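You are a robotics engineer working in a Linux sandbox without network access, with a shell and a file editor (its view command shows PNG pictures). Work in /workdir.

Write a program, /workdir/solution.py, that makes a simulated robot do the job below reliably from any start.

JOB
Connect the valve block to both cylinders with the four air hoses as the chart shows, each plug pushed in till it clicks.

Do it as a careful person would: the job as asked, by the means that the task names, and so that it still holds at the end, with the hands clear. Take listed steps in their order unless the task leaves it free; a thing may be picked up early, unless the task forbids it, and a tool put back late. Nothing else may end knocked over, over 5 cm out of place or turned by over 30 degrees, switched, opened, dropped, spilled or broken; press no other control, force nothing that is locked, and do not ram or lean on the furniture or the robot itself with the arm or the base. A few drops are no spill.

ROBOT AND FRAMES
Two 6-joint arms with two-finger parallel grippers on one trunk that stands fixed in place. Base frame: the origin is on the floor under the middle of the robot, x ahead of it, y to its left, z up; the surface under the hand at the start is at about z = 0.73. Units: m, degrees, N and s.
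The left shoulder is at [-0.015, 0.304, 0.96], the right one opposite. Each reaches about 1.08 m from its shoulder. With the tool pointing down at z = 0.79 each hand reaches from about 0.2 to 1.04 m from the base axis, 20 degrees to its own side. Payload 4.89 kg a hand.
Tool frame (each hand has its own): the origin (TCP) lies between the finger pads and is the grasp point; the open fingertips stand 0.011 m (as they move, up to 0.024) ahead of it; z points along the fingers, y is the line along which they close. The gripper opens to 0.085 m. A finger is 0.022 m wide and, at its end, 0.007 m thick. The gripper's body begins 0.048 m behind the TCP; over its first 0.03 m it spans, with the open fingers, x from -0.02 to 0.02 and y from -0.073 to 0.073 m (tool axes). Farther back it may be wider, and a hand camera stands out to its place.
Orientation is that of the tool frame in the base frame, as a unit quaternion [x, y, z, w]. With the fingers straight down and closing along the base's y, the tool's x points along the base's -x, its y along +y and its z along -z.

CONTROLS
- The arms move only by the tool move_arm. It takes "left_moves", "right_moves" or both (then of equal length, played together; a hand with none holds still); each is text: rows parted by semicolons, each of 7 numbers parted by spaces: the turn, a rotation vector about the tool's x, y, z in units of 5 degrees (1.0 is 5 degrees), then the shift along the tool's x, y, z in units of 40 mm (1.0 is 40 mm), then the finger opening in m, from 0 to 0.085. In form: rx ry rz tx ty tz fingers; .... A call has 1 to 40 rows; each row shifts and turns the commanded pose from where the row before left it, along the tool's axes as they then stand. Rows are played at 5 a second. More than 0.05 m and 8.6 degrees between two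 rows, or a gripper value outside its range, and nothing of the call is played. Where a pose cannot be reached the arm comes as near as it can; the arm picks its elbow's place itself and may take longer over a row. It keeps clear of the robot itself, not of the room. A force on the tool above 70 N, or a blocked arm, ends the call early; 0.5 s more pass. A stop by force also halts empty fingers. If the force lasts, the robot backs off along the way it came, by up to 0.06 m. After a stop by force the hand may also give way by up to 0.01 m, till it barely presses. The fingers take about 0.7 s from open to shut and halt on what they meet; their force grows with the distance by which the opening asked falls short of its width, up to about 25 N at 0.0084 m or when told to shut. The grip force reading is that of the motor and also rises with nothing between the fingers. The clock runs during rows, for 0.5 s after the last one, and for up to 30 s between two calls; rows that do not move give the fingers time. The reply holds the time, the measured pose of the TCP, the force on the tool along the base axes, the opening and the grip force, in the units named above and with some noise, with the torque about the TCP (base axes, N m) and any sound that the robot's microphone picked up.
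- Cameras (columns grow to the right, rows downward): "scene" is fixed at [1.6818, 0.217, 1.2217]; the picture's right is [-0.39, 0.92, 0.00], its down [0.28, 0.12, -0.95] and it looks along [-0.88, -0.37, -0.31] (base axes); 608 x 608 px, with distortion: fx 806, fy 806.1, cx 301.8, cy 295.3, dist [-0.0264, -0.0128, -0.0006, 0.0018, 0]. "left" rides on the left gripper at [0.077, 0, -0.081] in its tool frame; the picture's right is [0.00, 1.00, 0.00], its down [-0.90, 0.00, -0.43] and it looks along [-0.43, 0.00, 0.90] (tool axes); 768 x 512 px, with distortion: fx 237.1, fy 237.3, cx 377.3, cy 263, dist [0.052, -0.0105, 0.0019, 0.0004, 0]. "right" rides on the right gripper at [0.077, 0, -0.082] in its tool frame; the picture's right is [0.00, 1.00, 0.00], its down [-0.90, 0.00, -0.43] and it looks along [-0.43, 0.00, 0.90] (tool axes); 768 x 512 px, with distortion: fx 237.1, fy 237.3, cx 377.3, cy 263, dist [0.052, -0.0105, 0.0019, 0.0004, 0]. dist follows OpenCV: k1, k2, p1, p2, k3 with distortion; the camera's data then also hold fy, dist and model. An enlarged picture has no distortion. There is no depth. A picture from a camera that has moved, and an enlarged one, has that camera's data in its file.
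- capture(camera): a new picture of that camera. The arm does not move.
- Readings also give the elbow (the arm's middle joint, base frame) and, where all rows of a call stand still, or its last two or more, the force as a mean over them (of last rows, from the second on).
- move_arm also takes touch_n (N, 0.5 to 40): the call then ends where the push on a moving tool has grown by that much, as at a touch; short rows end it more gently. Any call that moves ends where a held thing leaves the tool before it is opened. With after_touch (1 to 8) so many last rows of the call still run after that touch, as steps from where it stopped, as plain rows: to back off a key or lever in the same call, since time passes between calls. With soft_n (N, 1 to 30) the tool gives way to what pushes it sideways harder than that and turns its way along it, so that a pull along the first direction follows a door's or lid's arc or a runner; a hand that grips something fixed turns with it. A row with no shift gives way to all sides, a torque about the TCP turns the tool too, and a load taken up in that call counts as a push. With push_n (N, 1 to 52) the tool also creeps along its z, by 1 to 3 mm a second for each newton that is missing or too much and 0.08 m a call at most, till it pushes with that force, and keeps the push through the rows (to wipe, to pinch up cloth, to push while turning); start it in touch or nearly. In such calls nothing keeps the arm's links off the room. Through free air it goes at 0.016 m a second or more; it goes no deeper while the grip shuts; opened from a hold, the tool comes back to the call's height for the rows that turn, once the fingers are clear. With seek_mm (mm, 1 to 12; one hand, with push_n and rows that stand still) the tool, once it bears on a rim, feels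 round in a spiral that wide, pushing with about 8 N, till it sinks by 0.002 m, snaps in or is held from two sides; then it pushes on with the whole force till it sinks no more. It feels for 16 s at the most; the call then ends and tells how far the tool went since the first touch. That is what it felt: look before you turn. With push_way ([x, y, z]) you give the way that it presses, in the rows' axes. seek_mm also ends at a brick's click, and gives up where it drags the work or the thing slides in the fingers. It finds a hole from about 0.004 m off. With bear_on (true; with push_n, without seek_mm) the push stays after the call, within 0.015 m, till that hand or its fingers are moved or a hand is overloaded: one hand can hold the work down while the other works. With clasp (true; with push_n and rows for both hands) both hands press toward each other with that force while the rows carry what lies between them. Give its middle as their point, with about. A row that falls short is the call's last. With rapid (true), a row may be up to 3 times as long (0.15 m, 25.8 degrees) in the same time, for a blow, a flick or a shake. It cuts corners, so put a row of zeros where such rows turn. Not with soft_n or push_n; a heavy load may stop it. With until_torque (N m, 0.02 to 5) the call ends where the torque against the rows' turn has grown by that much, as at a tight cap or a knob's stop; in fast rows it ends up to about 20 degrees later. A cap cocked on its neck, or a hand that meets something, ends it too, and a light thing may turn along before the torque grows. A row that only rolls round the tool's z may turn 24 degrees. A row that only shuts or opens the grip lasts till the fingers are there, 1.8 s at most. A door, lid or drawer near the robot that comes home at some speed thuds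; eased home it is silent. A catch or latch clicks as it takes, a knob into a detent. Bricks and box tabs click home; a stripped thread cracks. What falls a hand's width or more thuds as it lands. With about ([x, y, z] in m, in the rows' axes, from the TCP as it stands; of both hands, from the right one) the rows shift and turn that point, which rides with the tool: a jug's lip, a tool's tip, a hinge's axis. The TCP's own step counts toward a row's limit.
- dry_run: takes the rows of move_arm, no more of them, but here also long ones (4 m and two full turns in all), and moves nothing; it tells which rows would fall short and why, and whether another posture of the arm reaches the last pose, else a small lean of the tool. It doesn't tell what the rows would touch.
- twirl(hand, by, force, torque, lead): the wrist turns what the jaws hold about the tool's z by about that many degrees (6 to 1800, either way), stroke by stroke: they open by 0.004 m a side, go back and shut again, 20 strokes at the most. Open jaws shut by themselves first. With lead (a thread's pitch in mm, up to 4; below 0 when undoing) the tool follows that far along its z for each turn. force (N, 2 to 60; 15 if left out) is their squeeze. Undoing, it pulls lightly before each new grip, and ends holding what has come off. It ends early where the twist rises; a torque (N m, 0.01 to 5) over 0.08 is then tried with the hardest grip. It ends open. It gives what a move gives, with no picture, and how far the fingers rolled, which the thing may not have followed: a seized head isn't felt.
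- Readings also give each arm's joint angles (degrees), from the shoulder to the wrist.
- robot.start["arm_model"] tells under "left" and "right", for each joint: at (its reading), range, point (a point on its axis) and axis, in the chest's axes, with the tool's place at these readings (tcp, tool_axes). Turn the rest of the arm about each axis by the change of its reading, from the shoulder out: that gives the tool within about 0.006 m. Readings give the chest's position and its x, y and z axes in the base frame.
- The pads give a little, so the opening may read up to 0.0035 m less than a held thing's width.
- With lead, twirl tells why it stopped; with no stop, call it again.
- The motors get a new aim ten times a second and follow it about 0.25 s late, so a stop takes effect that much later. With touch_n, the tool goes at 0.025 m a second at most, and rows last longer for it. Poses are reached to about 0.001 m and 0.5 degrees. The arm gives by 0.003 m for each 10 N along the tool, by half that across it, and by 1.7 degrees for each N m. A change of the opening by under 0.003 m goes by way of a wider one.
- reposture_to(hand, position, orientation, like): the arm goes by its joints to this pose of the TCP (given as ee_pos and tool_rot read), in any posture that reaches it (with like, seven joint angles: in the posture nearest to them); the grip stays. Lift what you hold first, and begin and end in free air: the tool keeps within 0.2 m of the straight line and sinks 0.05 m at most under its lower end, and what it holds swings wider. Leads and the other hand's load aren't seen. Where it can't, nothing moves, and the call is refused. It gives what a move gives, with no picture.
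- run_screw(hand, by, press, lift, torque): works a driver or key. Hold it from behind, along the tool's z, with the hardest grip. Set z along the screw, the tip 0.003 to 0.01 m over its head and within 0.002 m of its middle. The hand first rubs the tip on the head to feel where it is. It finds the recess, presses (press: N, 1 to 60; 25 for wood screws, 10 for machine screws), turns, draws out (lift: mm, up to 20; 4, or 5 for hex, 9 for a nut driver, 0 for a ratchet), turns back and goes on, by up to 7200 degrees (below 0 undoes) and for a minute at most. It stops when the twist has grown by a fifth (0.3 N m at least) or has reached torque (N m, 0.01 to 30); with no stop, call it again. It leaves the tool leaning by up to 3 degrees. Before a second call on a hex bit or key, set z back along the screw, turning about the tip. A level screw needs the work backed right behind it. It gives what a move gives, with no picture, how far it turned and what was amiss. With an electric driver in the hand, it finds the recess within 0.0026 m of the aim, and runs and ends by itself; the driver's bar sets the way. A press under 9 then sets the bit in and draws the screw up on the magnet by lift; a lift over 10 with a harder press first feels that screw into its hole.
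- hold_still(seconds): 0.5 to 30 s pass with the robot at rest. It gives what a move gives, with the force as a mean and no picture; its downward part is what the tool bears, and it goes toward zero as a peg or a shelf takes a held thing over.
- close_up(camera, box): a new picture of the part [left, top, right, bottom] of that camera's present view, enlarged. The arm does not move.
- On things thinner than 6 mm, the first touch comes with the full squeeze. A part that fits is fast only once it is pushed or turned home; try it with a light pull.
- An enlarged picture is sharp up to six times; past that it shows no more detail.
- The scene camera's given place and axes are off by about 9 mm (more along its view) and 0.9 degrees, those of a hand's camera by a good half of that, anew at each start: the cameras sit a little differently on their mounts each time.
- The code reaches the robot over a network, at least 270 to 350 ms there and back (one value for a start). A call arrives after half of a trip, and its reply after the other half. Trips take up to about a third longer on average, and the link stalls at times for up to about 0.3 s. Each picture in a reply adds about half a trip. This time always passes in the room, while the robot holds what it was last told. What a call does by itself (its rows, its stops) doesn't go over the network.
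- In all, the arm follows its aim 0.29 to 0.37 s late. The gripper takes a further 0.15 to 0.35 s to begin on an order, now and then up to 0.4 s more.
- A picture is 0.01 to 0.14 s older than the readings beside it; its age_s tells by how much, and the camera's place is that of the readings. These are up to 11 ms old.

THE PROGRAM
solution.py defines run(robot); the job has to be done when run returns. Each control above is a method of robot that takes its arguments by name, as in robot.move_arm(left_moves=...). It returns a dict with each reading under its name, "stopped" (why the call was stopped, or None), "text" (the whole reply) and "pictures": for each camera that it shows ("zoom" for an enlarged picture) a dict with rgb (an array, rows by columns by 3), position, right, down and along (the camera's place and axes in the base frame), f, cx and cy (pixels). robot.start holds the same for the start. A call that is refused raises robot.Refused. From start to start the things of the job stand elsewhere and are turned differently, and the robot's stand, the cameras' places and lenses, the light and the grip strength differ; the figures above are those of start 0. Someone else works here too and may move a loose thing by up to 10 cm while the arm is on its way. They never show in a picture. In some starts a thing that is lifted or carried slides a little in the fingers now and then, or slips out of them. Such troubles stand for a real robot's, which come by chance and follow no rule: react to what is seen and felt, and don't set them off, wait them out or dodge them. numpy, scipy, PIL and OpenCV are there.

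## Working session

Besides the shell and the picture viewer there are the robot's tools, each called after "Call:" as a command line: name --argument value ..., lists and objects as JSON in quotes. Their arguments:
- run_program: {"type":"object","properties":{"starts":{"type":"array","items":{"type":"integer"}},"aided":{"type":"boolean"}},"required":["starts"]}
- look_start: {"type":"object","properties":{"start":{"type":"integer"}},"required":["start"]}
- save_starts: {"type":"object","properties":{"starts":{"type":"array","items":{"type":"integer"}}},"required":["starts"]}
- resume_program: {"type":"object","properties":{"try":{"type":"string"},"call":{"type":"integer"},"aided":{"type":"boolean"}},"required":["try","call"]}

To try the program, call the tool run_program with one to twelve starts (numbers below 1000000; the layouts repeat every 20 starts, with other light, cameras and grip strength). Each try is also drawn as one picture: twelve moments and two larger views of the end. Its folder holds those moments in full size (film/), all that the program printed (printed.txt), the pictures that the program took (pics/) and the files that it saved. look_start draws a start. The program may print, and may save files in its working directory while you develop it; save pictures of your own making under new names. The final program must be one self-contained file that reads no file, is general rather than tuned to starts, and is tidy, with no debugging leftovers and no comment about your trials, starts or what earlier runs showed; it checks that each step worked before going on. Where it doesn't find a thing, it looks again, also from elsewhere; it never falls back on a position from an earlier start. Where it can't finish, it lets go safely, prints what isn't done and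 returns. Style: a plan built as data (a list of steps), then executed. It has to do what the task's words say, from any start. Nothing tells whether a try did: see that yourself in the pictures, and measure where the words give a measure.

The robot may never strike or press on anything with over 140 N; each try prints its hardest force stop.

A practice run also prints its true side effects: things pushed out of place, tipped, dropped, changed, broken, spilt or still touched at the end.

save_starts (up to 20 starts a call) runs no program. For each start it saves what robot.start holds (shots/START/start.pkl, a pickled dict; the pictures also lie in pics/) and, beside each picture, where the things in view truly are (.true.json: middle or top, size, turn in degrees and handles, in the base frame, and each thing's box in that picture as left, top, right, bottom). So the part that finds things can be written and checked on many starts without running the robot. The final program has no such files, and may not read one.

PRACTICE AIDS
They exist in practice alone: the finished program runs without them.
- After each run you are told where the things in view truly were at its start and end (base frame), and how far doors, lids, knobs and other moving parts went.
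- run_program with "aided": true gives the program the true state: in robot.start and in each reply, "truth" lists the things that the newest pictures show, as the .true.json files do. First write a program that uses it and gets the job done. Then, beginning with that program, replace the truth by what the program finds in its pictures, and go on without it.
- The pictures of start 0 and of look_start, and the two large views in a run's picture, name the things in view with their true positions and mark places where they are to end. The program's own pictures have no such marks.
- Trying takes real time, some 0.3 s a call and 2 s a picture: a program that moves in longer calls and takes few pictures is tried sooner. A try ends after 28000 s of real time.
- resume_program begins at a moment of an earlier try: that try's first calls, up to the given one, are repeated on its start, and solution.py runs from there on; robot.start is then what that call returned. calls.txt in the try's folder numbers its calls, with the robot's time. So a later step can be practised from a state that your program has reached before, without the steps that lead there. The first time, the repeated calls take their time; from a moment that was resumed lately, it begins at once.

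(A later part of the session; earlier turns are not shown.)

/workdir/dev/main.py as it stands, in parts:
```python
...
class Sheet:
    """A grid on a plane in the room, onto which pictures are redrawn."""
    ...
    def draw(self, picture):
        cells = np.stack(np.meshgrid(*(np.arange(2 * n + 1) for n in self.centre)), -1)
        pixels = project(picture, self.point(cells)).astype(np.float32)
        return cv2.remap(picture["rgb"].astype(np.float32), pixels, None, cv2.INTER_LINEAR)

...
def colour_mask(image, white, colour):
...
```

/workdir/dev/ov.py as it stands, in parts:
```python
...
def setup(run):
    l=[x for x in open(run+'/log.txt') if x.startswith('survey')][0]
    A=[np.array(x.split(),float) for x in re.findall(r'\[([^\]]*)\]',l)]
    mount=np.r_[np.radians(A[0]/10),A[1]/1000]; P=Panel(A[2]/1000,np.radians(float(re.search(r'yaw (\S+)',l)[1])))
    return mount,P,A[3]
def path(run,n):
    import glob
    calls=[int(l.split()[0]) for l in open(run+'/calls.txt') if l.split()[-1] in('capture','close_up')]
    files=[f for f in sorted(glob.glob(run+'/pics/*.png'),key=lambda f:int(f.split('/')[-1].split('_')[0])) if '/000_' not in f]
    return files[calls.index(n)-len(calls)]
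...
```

Call:
run_program --starts '[5,6,7,8,9,10,11,12]' --aided true

```text
start 5: the program ran to its end; ended at 378 s after 164 calls; force stops 0; side effects: none; picture: runs/014_start5/film.png
truly, at the start (base frame, m): red air hose middle [0.821, -0.241, 0.744]; red hose plug middle [0.956, -0.238, 0.747], turned 116.0 degrees; red hose plug middle [0.686, -0.244, 0.747], turned -101.0 degrees; blue air hose middle [0.82, -0.196, 0.744]; blue hose plug middle [0.955, -0.193, 0.747], turned -99.0 degrees; blue hose plug middle [0.684, -0.199, 0.747], turned 129.0 degrees; yellow air hose middle [0.46, -0.204, 0.744]; yellow hose plug middle [0.596, -0.201, 0.747], turned 141.0 degrees; yellow hose plug middle [0.325, -0.208, 0.747], turned -99.0 degrees; white air hose middle [0.461, -0.249, 0.744]; white hose plug middle [0.597, -0.246, 0.747], turned -94.0 degrees; white hose plug middle [0.326, -0.253, 0.747], turned 106.0 degrees; hose chart middle [0.589, -0.515, 0.903], turned -178.0 degrees; valve panel middle [0.644, -0.351, 0.762], turned -179.0 degrees; hose kit board middle [0.642, -0.293, 0.735], turned -179.0 degrees
truly, at the end (base frame, m): red air hose middle [0.765, -0.357, 0.856]; red hose plug middle [0.795, -0.39, 0.794], turned -88.0 degrees; red hose plug middle [0.698, -0.355, 0.795], turned 180.0 degrees; blue air hose middle [0.738, -0.326, 0.841]; blue hose plug middle [0.793, -0.335, 0.794], turned -88.0 degrees; blue hose plug middle [0.662, -0.356, 0.794], turned 139.0 degrees; yellow air hose middle [0.564, -0.353, 0.862]; yellow hose plug middle [0.626, -0.356, 0.795], turned -44.0 degrees; yellow hose plug middle [0.493, -0.343, 0.794], turned 92.0 degrees; white air hose middle [0.551, -0.381,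 0.864]; white hose plug middle [0.59, -0.357, 0.794], turned -27.0 degrees; white hose plug middle [0.495, -0.397, 0.794], turned 92.0 degrees; hose kit board middle [0.642, -0.293, 0.735], turned -179.0 degrees; valve panel middle [0.644, -0.351, 0.762], turned -179.0 degrees; hose chart middle [0.589, -0.515, 0.903], turned -178.0 degrees
calls 164 sim 377 s real 646 s

start 6: the program ran to its end; ended at 358 s after 164 calls; force stops 0; side effects: none; picture: runs/014_start6/film.png
truly, at the start (base frame, m): red air hose middle [0.735, 0.409, 0.744]; red hose plug middle [0.832, 0.504, 0.747], turned 159.0 degrees; red hose plug middle [0.638, 0.314, 0.747], turned -58.0 degrees; blue air hose middle [0.704, 0.441, 0.744]; blue hose plug middle [0.801, 0.536, 0.747], turned -56.0 degrees; blue hose plug middle [0.607, 0.346, 0.747], turned 172.0 degrees; yellow air hose middle [0.447, 0.189, 0.744]; yellow hose plug middle [0.543, 0.284, 0.747], turned -176.0 degrees; yellow hose plug middle [0.35, 0.094, 0.747], turned -56.0 degrees; white air hose middle [0.478, 0.157, 0.744]; white hose plug middle [0.575, 0.252, 0.747], turned -51.0 degrees; white hose plug middle [0.381, 0.062, 0.747], turned 149.0 degrees; hose chart middle [0.749, 0.023, 0.903], turned -140.0 degrees; hose kit board middle [0.64, 0.249, 0.735], turned -136.0 degrees; valve panel middle [0.681, 0.207, 0.762], turned -136.0 degrees
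truly, at the end (base frame, m): red air hose middle [0.768, 0.254, 0.865]; red hose plug middle [0.818, 0.282, 0.794], turned -46.0 degrees; red hose plug middle [0.723, 0.241, 0.794], turned 78.0 degrees; blue air hose middle [0.74, 0.263, 0.861]; blue hose plug middle [0.78, 0.321, 0.794], turned -48.0 degrees; blue hose plug middle [0.697, 0.216, 0.794], turned 95.0 degrees; yellow air hose middle [0.624, 0.152, 0.861]; yellow hose plug middle [0.672, 0.191, 0.794], turned -2.0 degrees; yellow hose plug middle [0.566, 0.111, 0.794], turned 135.0 degrees; white air hose middle [0.633, 0.122, 0.864]; white hose plug middle [0.646, 0.166, 0.794], turned 18.0 degrees; white hose plug middle [0.603, 0.072, 0.794], turned 136.0 degrees; hose kit board middle [0.64, 0.249, 0.735], turned -136.0 degrees; valve panel middle [0.681, 0.207, 0.762], turned -136.0 degrees; hose chart middle [0.749, 0.023, 0.903], turned -140.0 degrees
calls 164 sim 358 s real 623 s

start 7: the program ran to its end; ended at 371 s after 164 calls; force stops 0; side effects: none; picture: runs/014_start7/film.png
truly, at the start (base frame, m): red air hose middle [0.738, 0.391, 0.744]; red hose plug middle [0.839, 0.481, 0.747], turned 156.0 degrees; red hose plug middle [0.636, 0.302, 0.747], turned -61.0 degrees; blue air hose middle [0.708, 0.425, 0.744]; blue hose plug middle [0.809, 0.515, 0.747], turned -59.0 degrees; blue hose plug middle [0.606, 0.335, 0.747], turned 170.0 degrees; yellow air hose middle [0.438, 0.187, 0.744]; yellow hose plug middle [0.54, 0.277, 0.747], turned -179.0 degrees; yellow hose plug middle [0.336, 0.097, 0.747], turned -59.0 degrees; white air hose middle [0.468, 0.153, 0.744]; white hose plug middle [0.569, 0.243, 0.747], turned -54.0 degrees; white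 hose plug middle [0.366, 0.063, 0.747], turned 146.0 degrees; hose chart middle [0.741, 0.003, 0.903], turned -132.0 degrees; valve panel middle [0.673, 0.193, 0.762], turned -139.0 degrees; hose kit board middle [0.635, 0.236, 0.735], turned -139.0 degrees
truly, at the end (base frame, m): red air hose middle [0.763, 0.235, 0.865]; red hose plug middle [0.814, 0.261, 0.794], turned -51.0 degrees; red hose plug middle [0.717, 0.225, 0.794], turned 85.0 degrees; blue air hose middle [0.735, 0.246, 0.862]; blue hose plug middle [0.778, 0.301, 0.794], turned -50.0 degrees; blue hose plug middle [0.69, 0.201, 0.794], turned 86.0 degrees; yellow air hose middle [0.615, 0.139, 0.861]; yellow hose plug middle [0.663, 0.177, 0.794], turned -4.0 degrees; yellow hose plug middle [0.553, 0.102, 0.795], turned 134.0 degrees; white air hose middle [0.622, 0.111, 0.864]; white hose plug middle [0.636, 0.153, 0.794], turned 9.0 degrees; white hose plug middle [0.589, 0.062, 0.794], turned 132.0 degrees; hose kit board middle [0.635, 0.236, 0.735], turned -139.0 degrees; valve panel middle [0.673, 0.193, 0.762], turned -139.0 degrees; hose chart middle [0.741, 0.003, 0.903], turned -132.0 degrees
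calls 164 sim 371 s real 638 s

start 8: the program ran to its end; ended at 472 s after 212 calls; force stops 0; side effects: ap yellow hose is still touched; ap white hose is still touched; picture: runs/014_start8/film.png
truly, at the start (base frame, m): red air hose middle [0.762, 0.404, 0.744]; red hose plug middle [0.856, 0.501, 0.747], turned 160.0 degrees; red hose plug middle [0.668, 0.307, 0.747], turned -56.0 degrees; blue air hose middle [0.73, 0.435, 0.744]; blue hose plug middle [0.824, 0.533, 0.747], turned -55.0 degrees; blue hose plug middle [0.636, 0.338, 0.747], turned 174.0 degrees; yellow air hose middle [0.48, 0.177, 0.744]; yellow hose plug middle [0.574, 0.274, 0.747], turned -175.0 degrees; yellow hose plug middle [0.385, 0.079, 0.747], turned -55.0 degrees; white air hose middle [0.512, 0.145, 0.744]; white hose plug middle [0.606, 0.243, 0.747], turned -49.0 degrees; white hose plug middle [0.418, 0.048, 0.747], turned 151.0 degrees; hose chart middle [0.821, 0.085, 0.903], turned -134.0 degrees; valve panel middle [0.713, 0.201, 0.762], turned -134.0 degrees; hose kit board middle [0.672, 0.241, 0.735], turned -134.0 degrees
truly, at the end (base frame, m): red air hose middle [0.812, 0.242, 0.859]; red hose plug middle [0.848, 0.282, 0.794], turned -45.0 degrees; red hose plug middle [0.755, 0.239, 0.795], turned 62.0 degrees; blue air hose middle [0.791, 0.256, 0.853]; blue hose plug middle [0.809, 0.32, 0.794], turned -45.0 degrees; blue hose plug middle [0.729, 0.213, 0.795], turned 88.0 degrees; yellow air hose middle [0.681, 0.126, 0.834]; yellow hose plug middle [0.705, 0.187, 0.796], turned -2.0 degrees; yellow hose plug middle [0.602, 0.104, 0.794], turned 135.0 degrees; white air hose middle [0.687, 0.108, 0.812]; white hose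 plug middle [0.679, 0.161, 0.794], turned 2.0 degrees; white hose plug middle [0.64, 0.066, 0.794], turned 136.0 degrees; valve panel middle [0.714, 0.203, 0.762], turned -134.0 degrees; hose kit board middle [0.672, 0.241, 0.735], turned -134.0 degrees; hose chart middle [0.821, 0.085, 0.903], turned -134.0 degrees
yellow plug for port 3: the plug did not click
yellow plug for port 3: the plug is no longer where it was
yellow plug for port 3: the plug is no longer where it was
yellow plug for port 3: the plug is no longer where it was
yellow plug for port 3: the plug is no longer where it was
yellow plug for port 3: the plug is no longer where it was
Not done: the yellow hose could not be plugged into port 3
calls 212 sim 472 s real 832 s

start 9: the program ran to its end; ended at 354 s after 164 calls; force stops 0; side effects: none; picture: runs/014_start9/film.png
truly, at the start (base frame, m): red air hose middle [0.722, 0.404, 0.744]; red hose plug middle [0.808, 0.508, 0.747], turned 165.0 degrees; red hose plug middle [0.636, 0.299, 0.747], turned -51.0 degrees; blue air hose middle [0.687, 0.432, 0.744]; blue hose plug middle [0.773, 0.537, 0.747], turned -50.0 degrees; blue hose plug middle [0.601, 0.328, 0.747], turned 179.0 degrees; yellow air hose middle [0.458, 0.154, 0.744]; yellow hose plug middle [0.544, 0.259, 0.747], turned -170.0 degrees; yellow hose plug middle [0.372, 0.05, 0.747], turned -50.0 degrees; white air hose middle [0.493, 0.126, 0.744]; white hose plug middle [0.579, 0.23, 0.747], turned -44.0 degrees; white hose plug middle [0.407, 0.021, 0.747], turned 155.0 degrees; hose chart middle [0.823, 0.075, 0.903], turned -135.0 degrees; valve panel middle [0.689, 0.197, 0.762], turned -129.0 degrees; hose kit board middle [0.645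, 0.234, 0.735], turned -129.0 degrees
truly, at the end (base frame, m): red air hose middle [0.772, 0.252, 0.865]; red hose plug middle [0.817, 0.287, 0.794], turned -41.0 degrees; red hose plug middle [0.728, 0.236, 0.794], turned 80.0 degrees; blue air hose middle [0.741, 0.26, 0.862]; blue hose plug middle [0.776, 0.321, 0.794], turned -41.0 degrees; blue hose plug middle [0.705, 0.208, 0.794], turned 96.0 degrees; yellow air hose middle [0.638, 0.136, 0.861]; yellow hose plug middle [0.682, 0.18, 0.794], turned 5.0 degrees; yellow hose plug middle [0.585, 0.089, 0.794], turned 142.0 degrees; white air hose middle [0.651, 0.108, 0.865]; white hose plug middle [0.659, 0.153, 0.794], turned 6.0 degrees; white hose plug middle [0.627, 0.055, 0.794], turned 142.0 degrees; hose kit board middle [0.645, 0.234, 0.735], turned -129.0 degrees; valve panel middle [0.689, 0.197, 0.762], turned -129.0 degrees; hose chart middle [0.823, 0.075, 0.903], turned -135.0 degrees
calls 164 sim 354 s real 601 s

start 10: the program ran to its end; ended at 361 s after 164 calls; force stops 0; side effects: none; picture: runs/014_start10/film.png
truly, at the start (base frame, m): red air hose middle [0.718, 0.415, 0.744]; red hose plug middle [0.806, 0.519, 0.747], turned 164.0 degrees; red hose plug middle [0.63, 0.312, 0.747], turned -52.0 degrees; blue air hose middle [0.684, 0.444, 0.744]; blue hose plug middle [0.771, 0.548, 0.747], turned -51.0 degrees; blue hose plug middle [0.596, 0.341, 0.747], turned 178.0 degrees; yellow air hose middle [0.45, 0.17, 0.744]; yellow hose plug middle [0.538, 0.273, 0.747], turned -171.0 degrees; yellow hose plug middle [0.362, 0.067, 0.747], turned -51.0 degrees; white air hose middle [0.485, 0.141, 0.744]; white hose plug middle [0.572, 0.244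, 0.747], turned -45.0 degrees; white hose plug middle [0.397, 0.038, 0.747], turned 154.0 degrees; hose chart middle [0.826, 0.103, 0.903], turned -134.0 degrees; valve panel middle [0.682, 0.21, 0.762], turned -130.0 degrees; hose kit board middle [0.638, 0.247, 0.735], turned -130.0 degrees
truly, at the end (base frame, m): red air hose middle [0.764, 0.263, 0.865]; red hose plug middle [0.812, 0.297, 0.794], turned -42.0 degrees; red hose plug middle [0.721, 0.247, 0.794], turned 73.0 degrees; blue air hose middle [0.736, 0.271, 0.862]; blue hose plug middle [0.77, 0.331, 0.794], turned -41.0 degrees; blue hose plug middle [0.698, 0.22, 0.795], turned 95.0 degrees; yellow air hose middle [0.631, 0.149, 0.861]; yellow hose plug middle [0.675, 0.192, 0.795], turned 5.0 degrees; yellow hose plug middle [0.576, 0.103, 0.794], turned 140.0 degrees; white air hose middle [0.642, 0.12, 0.866]; white hose plug middle [0.651, 0.165, 0.796], turned 4.0 degrees; white hose plug middle [0.617, 0.068, 0.795], turned 139.0 degrees; hose kit board middle [0.638, 0.247, 0.735], turned -130.0 degrees; valve panel middle [0.682, 0.209, 0.762], turned -130.0 degrees; hose chart middle [0.826, 0.103, 0.903], turned -134.0 degrees
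calls 164 sim 360 s real 644 s

start 11: the program ran to its end; ended at 361 s after 166 calls; force stops 0; side effects: none; picture: runs/014_start11/film.png
truly, at the start (base frame, m): red air hose middle [0.716, 0.389, 0.744]; red hose plug middle [0.809, 0.487, 0.747], turned 161.0 degrees; red hose plug middle [0.623, 0.29, 0.747], turned -55.0 degrees; blue air hose middle [0.683, 0.419, 0.744]; blue hose plug middle [0.776, 0.518, 0.747], turned -54.0 degrees; blue hose plug middle [0.59, 0.321, 0.747], turned 175.0 degrees; yellow air hose middle [0.437, 0.157, 0.744]; yellow hose plug middle [0.529, 0.256, 0.747], turned -174.0 degrees; yellow hose plug middle [0.344, 0.058, 0.747], turned -54.0 degrees; white air hose middle [0.469, 0.126, 0.744]; white hose plug middle [0.562, 0.225, 0.747], turned -48.0 degrees; white hose plug middle [0.377, 0.028, 0.747], turned 151.0 degrees; hose chart middle [0.769, 0.044, 0.903], turned -133.0 degrees; valve panel middle [0.67, 0.185, 0.762], turned -133.0 degrees; hose kit board middle [0.628, 0.225, 0.735], turned -133.0 degrees
truly, at the end (base frame, m): red air hose middle [0.756, 0.235, 0.865]; red hose plug middle [0.804, 0.265, 0.794], turned -43.0 degrees; red hose plug middle [0.711, 0.221, 0.794], turned 71.0 degrees; blue air hose middle [0.725, 0.244, 0.862]; blue hose plug middle [0.764, 0.302, 0.794], turned -43.0 degrees; blue hose plug middle [0.686, 0.194, 0.794], turned 92.0 degrees; yellow air hose middle [0.614, 0.128, 0.861]; yellow hose plug middle [0.661, 0.168, 0.794], turned 2.0 degrees; yellow hose plug middle [0.559, 0.084, 0.794], turned 138.0 degrees; white air hose middle [0.625, 0.098, 0.865]; white hose plug middle [0.637, 0.142, 0.794], turned 6.0 degrees; white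 hose plug middle [0.598, 0.047, 0.794], turned 137.0 degrees; hose kit board middle [0.628, 0.225, 0.735], turned -133.0 degrees; valve panel middle [0.67, 0.185, 0.762], turned -133.0 degrees; hose chart middle [0.769, 0.044, 0.903], turned -133.0 degrees
calls 166 sim 361 s real 598 s

start 12: the program ran to its end; ended at 379 s after 158 calls; force stops 0; side effects: none; picture: runs/014_start12/film.png
truly, at the start (base frame, m): red air hose middle [0.763, 0.389, 0.744]; red hose plug middle [0.863, 0.481, 0.747], turned 157.0 degrees; red hose plug middle [0.664, 0.298, 0.747], turned -60.0 degrees; blue air hose middle [0.733, 0.423, 0.744]; blue hose plug middle [0.833, 0.514, 0.747], turned -58.0 degrees; blue hose plug middle [0.633, 0.331, 0.747], turned 171.0 degrees; yellow air hose middle [0.468, 0.179, 0.744]; yellow hose plug middle [0.567, 0.271, 0.747], turned -178.0 degrees; yellow hose plug middle [0.368, 0.088, 0.747], turned -58.0 degrees; white air hose middle [0.498, 0.146, 0.744]; white hose plug middle [0.598, 0.238, 0.747], turned -52.0 degrees; white hose plug middle [0.398, 0.055, 0.747], turned 147.0 degrees; hose chart middle [0.828, 0.07, 0.903], turned -135.0 degrees; valve panel middle [0.702, 0.19, 0.762], turned -137.0 degrees; hose kit board middle [0.663, 0.232, 0.735], turned -137.0 degrees
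truly, at the end (base frame, m): red air hose middle [0.836, 0.239, 0.753]; red hose plug middle [0.888, 0.269, 0.747], turned -108.0 degrees; red hose plug middle [0.756, 0.311, 0.755], turned 27.0 degrees; blue air hose middle [0.733, 0.423, 0.744]; blue hose plug middle [0.833, 0.514, 0.747], turned -161.0 degrees; blue hose plug middle [0.633, 0.331, 0.747], turned -43.0 degrees; yellow air hose middle [0.468, 0.179, 0.744]; yellow hose plug middle [0.568, 0.271, 0.747], turned -49.0 degrees; yellow hose plug middle [0.368, 0.088, 0.747], turned -149.0 degrees; white air hose middle [0.498, 0.146, 0.744]; white hose plug middle [0.598, 0.238, 0.747], turned -91.0 degrees; white hose plug middle [0.398, 0.055, 0.747], turned 154.0 degrees; valve panel middle [0.696, 0.2, 0.762], turned -134.0 degrees; hose chart middle [0.828, 0.07, 0.903], turned -135.0 degrees; hose kit board middle [0.663, 0.232, 0.735], turned -137.0 degrees; data button middle [0.948, 0.594, 0.751], turned -135.0 degrees
red plug for port A: the plug did not click
red plug for port A: the plug did not click
red plug for port A: the plug did not click
red plug for port A: no red plug can be seen and reached
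red plug for port A: no red plug can be seen and reached
red plug for port A: no red plug can be seen and reached
Not done: the red hose could not be plugged into port A
calls 158 sim 371 s real 654 s
```

```bash
cd /workdir; head -22 runs/014_start12/log.txt | cut -c1-190; echo; grep -E "held|move_arm|latched|MOVED|TROUB" runs/014_start8/log.txt | sed -e "s/{'push_n': 24, 'seek_mm': 7}//" -e 's/it sank and bears again, or is held from two side/sank/' -e 's/ ax\[[^]]*\]//'| cut -c1-130 | head -34
```

```text
survey left mount [-8.6  5.  -6.5] [0.9 3.7 3.3] origin [701.9 190.9 785.3] yaw 42.5 white [153.3 155.5 161.2]
  #15 loose red ['[490.  51. -34.]', '[ 47. 105. -37.]', '[313. 105. -36.]']
  #16 TROUBLE in look_again the plug has moved
  #17 look [313.4 105.2 -36.9] ax[ 99  -2 -17] err[2.2 0.4 1.4] ang 10 tilt 80/90 misfit 0.4 hose 0.60
  #19 look [312.9 105.1 -37.2] ax[100   0   0] err[1.7 0.3 1.2] ang 1 tilt 90/90 misfit 0.6 hose 0.59
  #21 look [312.5 105.1 -37.3] ax[100   0   0] err[1.3 0.3 1.1] ang 1 tilt 90/90 misfit 0.6 hose 0.53
  #24 took [-2.7  0.  24.3] lean 45.2 w 0.0140
  #26 held [149.6 -42.8  50.1] ax[   0    0 -100] err[-0.3  1.2 -1.2] ang 3 tilt 0/0 w 0.0140
   #28 move_arm {'push_n': 24, 'seek_mm': 7} it sank and bears again, or is held from two side heard: snap [[-0.0004, 0.0011, -0.0096]] F [-0.2, -1.6, 2.0]
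  #29 latched False [-2.3 -1.5 -2.9]
  #29 TROUBLE in push_in the plug did not click
  #35 loose red ['[ 35.  90. -32.]']
  #36 look [ 34.4  89.3 -33.5] ax[-20  92 -35] err[0.6 0.6 0.4] ang 2 tilt 70/69 misfit 0.3 hose 0.59
  #38 look [ 35.3  89.8 -32.1] ax[-20  92 -35] err[1.5 1.1 1.8] ang 2 tilt 70/69 misfit 0.3 hose 0.56
  #40 look [ 35.3  89.7 -32.3] ax[-20  92 -35] err[1.5 1.  1.7] ang 3 tilt 70/69 misfit 0.4 hose 0.52
  #43 took [ 0.4  0.  20.9] lean 44.7 w 0.0148
  #45 held [148.2 -40.4  49.7] ax[  -1    0 -100] err[-0.2  1.4  0.4] ang 11 tilt 0/12 w 0.0138
   #47 move_arm {'push_n': 24, 'seek_mm': 7} it sank and bears again, or is held from two side heard: None [[-0.0054, 0.0041, -0.0059]] F [-1.8, -1.2, 3.4]
  #48 latched False [0.2 0.2 0. ]
  #48 TROUBLE in push_in the plug did not click
  #54 loose red []
  #56 loose red ['[129.   6.  21.]']

  #29 held [149.7 -42.2  51. ] err[ 0.2  1.  -0.5] ang 0 tilt 0/1 w 0.0140
   #31 move_arm  sank heard: snap [[-0.0008, 0.0011, -0.0138]] F [-0.8, 0.2, 3.9]
  #32 latched True [-1.   2.2 -6.7]
  #48 held [53.7 -4.1 51.9] err[-0.3  0.8  0.5] ang 0 tilt 0/1 w 0.0148
   #50 move_arm  sank heard: snap [[-0.0005, 0.0002, -0.0103]] F [0.7, -0.4, -0.3]
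  #51 latched True [-0.   0.6 -8. ]
  #67 held [-150.8  -43.7   51.4] err[-0.2  1.7  0. ] ang 3 tilt 0/2 w 0.0141
   #69 move_arm  sank heard: snap [[-0.0021, 0.0009, -0.0185]] F [0.2, 0.9, 0.8]
  #70 latched True [-0.5  0.4 -8.7]
  #86 held [-53.3  -6.2  50.8] err[0.3 1.2 0.4] ang 0 tilt 0/1 w 0.0141
   #88 move_arm  sank heard: snap [[-0.0008, 0.0011, -0.0106]] F [0.0, 0.4, 0.7]
  #89 latched True [-0.3  0.5 -8.7]
  #105 held [150.2  10.   50.6] err[-0.9  0.3 -0.8] ang 0 tilt 0/0 w 0.0140
   #107 move_arm  sank heard: snap [[-0.0006, 0.001, -0.011]] F [-0.3, -0.2, 1.4]
  #108 latched True [-2.5 -0.7 -7.4]
  #124 held [17.4 -4.8 51.5] err[-0.3  0.4  0. ] ang 2 tilt 0/0 w 0.0140
   #126 move_arm  sank heard: snap [[-0.0006, 0.0004, -0.0079]] F [-0.6, 0.7, 1.6]
  #127 latched True [-0.5  0.6 -8.4]
  #143 held [-149.9   11.8   50.2] err[0.3 1.4 0.8] ang 0 tilt 0/0 w 0.0141
   #145 move_arm  sank heard: snap [[-0.0005, 0.0002, -0.014]] F [-0.1, -0.7, 1.7]
  #146 latched True [-0.4  0.6 -8.8]
  #162 held [-17.   -5.1  51.4] err[0.9 0.1 1. ] ang 4 tilt 0/1 w 0.0140
   #164 move_arm   heard: None [[0.0027, 0.0014, -0.0059]] F [0.8, 0.0, 7.2]
  #165 latched False [ 3.8  1.  -0.1]
  #165 TROUBLE in push_in the plug did not click
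   #175 MOVED red air hose [ 22. -11. -15.]
   #175 MOVED blue air hose [ 32.  -9. -24.]
  #176 TROUBLE in look_again the plug is no longer where it was
  #176 TROUBLE in take the plug is no longer where it was
   #177 MOVED red air hose [-12.   3.  10.]
   #177 MOVED blue air hose [-13.   5.  17.]
   #184 MOVED white air hose [ 21.  -7. -49.]
  #185 TROUBLE in look_again the plug is no longer where it was
  #185 TROUBLE in take the plug is no longer where it was
```

```bash
cd /workdir && for s in 5 6 7 9 10 11; do echo "$s: $(grep held runs/014_start$s/log.txt | grep -v move_arm | sed -E 's/.*err\[([^]]*)\].*tilt [0-9]+\/([0-9]+).*/[\1]\2/' | tr -s ' ' | tr '\n' ' ')"; grep -E "MOVED|TROUB" runs/014_start$s/log.txt | head -4; done
```

```text
5: [ 0.4 -0.2 -0.8]3 [-0.1 -0.4 0.4]2 [-0.1 -0.7 1.9]1 [ 0.3 -0.4 -1.8]1 [-0.1 -0.7 -0. ]5 [-0.4 -1.8 0.7]1 [-0.2 -1.6 1. ]1 [-0.5 -0.4 -1.8]1 
6: [-0.1 0.9 -0.1]0 [-0.1 0.9 0.5]1 [-0.1 0.7 0.4]0 [ 0. 1. -0.2]1 [-0.2 0.1 -0.4]1 [-0.2 1.4 0.2]1 [ 0.3 1. -0.1]2 [-0.3 0.2 -0.5]0 
7: [ 0.5 0.6 -0.1]1 [-0.3 0.5 1.5]1 [-0.2 1.4 0.2]1 [0.4 0.3 1. ]1 [ 0.1 0. -0.9]1 [-0.2 -0.2 0.9]1 [ 0.2 0.3 -0.2]1 [-0.1 -0.1 0.8]0 
9: [-0. 0.1 -0.2]1 [-0.6 1.3 -0. ]0 [-0. 0.8 -1.4]1 [-0.2 0.2 -0. ]1 [0.6 0.3 0.5]0 [-0.4 0.7 -0.6]1 [-0.2 0.4 -1.5]0 [-0.5 0.7 -0.2]1 
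10: [-0.1 0.9 0.3]1 [0.1 0.8 0.8]2 [-0. 1.1 -0.5]1 [-0.5 1.1 0.8]1 [-0. -0.1 -0.6]0 [-0.2 0. 0.3]1 [-0.3 0.6 -0.3]0 [-0.4 0.5 1.3]0 
11: [-0.3 0.8 0.4]1 [-0.2 0.6 0.6]1 [-0.4 0.5 -1.2]1 [-0.2 0.3 0.3]0 [-0. 0. -0.3]1 [ 0.1 -0.6 0.2]1 [-0.3 -0.7 -1.1]1 [-0.4 -0.5 1.1]0 
```

```bash
cd /workdir
cat > /tmp/d.py <<'E'
import sys; sys.path.insert(0,'dev'); from ov import *
ims=[]
for run,ns in (('runs/014_start8',(15,17,149,151)),('runs/014_start5',(89,91)),('runs/014_start12',(13,15))):
    mount,P,white=setup(run)
    calls=[int(l.split()[0]) for l in open(run+'/calls.txt') if l.split()[-1]=='capture']
    for n in ns:
        n=min(calls,key=lambda c:abs(c-n)); p=pic(run,n,mount); sh=Sheet(P.origin,-P.u,P.v,(.19,.075),.0005); im=sh.draw(p)
        ims.append(np.hstack([im,im*colour_mask(im,white,'white')[...,None]]))
cv2.imwrite('dev/o.png',cv2.resize(np.vstack(ims[1:7])[:,:,::-1].astype(np.uint8),None,fx=.8,fy=.8,interpolation=cv2.INTER_AREA))
E
python3 /tmp/d.py; sed -n 162,172p runs/014_start8/calls.txt | tr '\n' ';'
```

```text
162 345.3 s close_up;163 347.0 s move_arm;164 365.8 s move_arm;165 367.6 s move_arm;166 369.5 s move_arm;167 371.1 s move_arm;168 373.3 s move_arm;169 373.7 s capture;170 375.7 s move_arm;171 376.1 s capture;172 377.5 s close_up;
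```

View /workdir/dev/o.png

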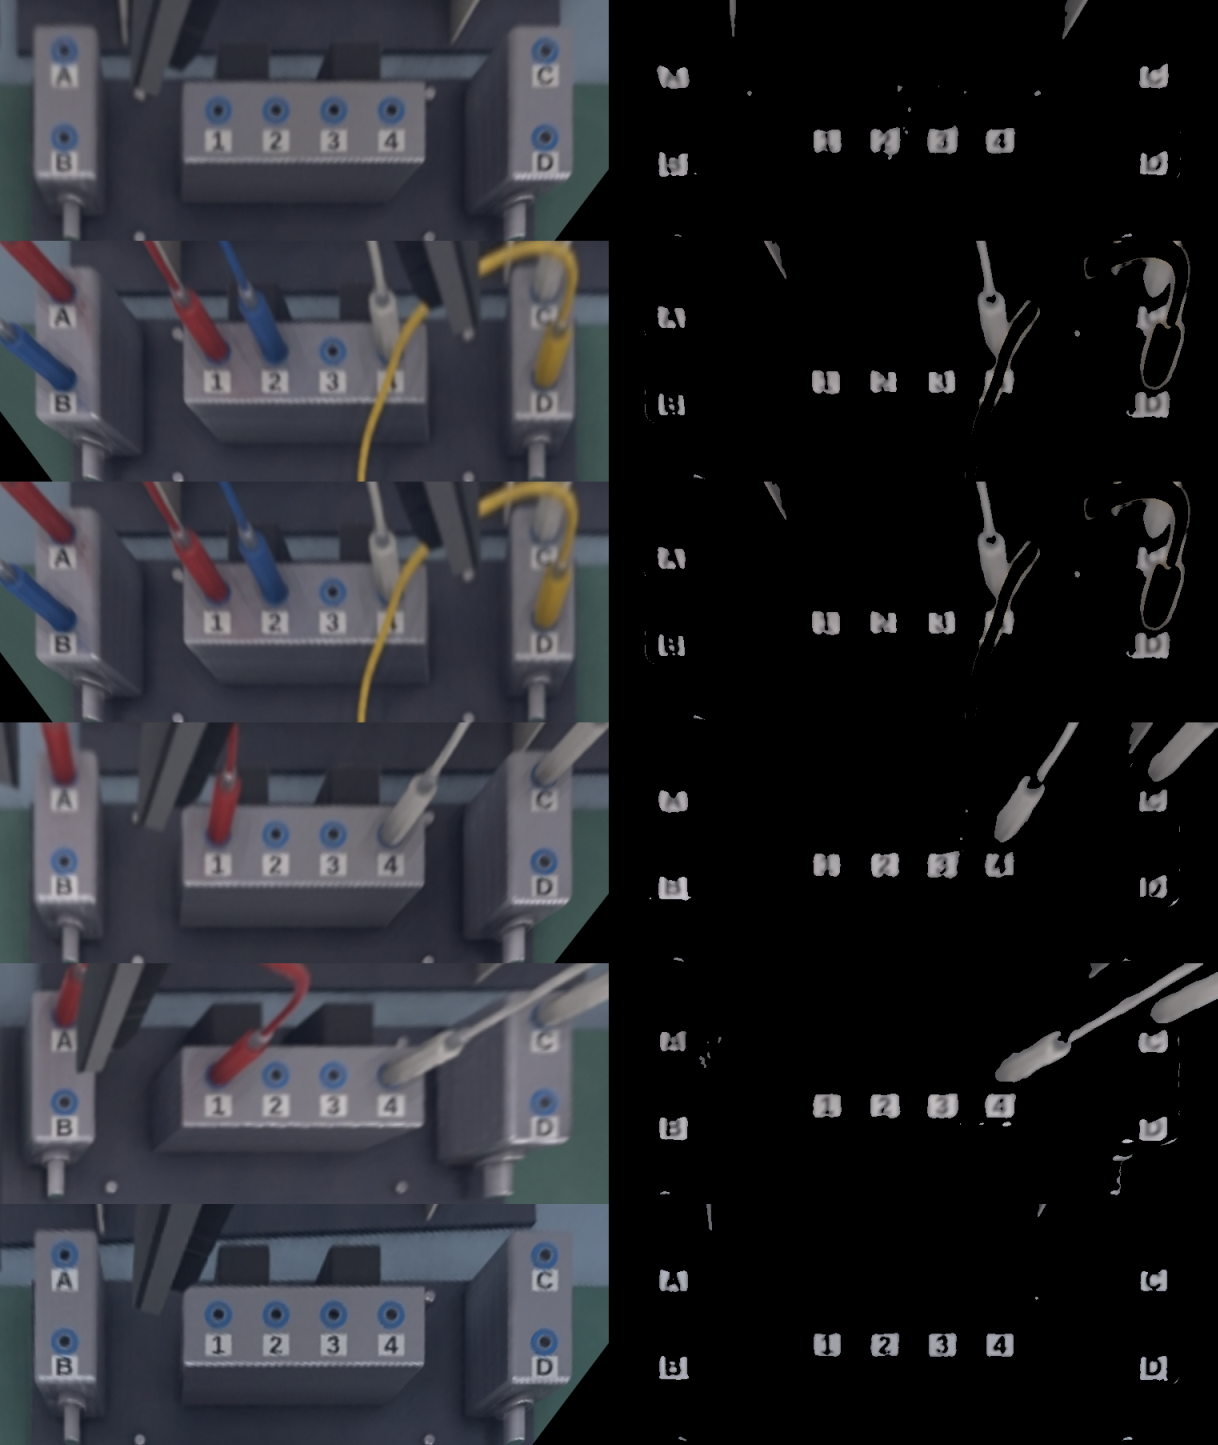

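```bash
cd /workdir; ls; ls dev; wc -l dev/main.py dev/harness.py; cat dev/mk.sh
```

```text
dev
pics
runs
shots
solution.py
start0
ba.py
e1.py
e2.py
e3.py
e4.py
e5.py
e6.py
g1.py
g2.py
harness.py
k1.py
kin.py
lib0.py
m.py
m_left.png
m_right.png
m_scene.png
main.py
mk.sh
mont.py
o.png
o2.png
ov.py
t_board.py
t_looks.py
t_mc.py
t_plan.py
t_ports.py
util.py
v.py
v_5_scene.png
v_9_scene.png
  879 dev/main.py
   70 dev/harness.py
  949 total
#!/bin/sh
cat /workdir/dev/main.py /workdir/dev/harness.py > /workdir/solution.py
```

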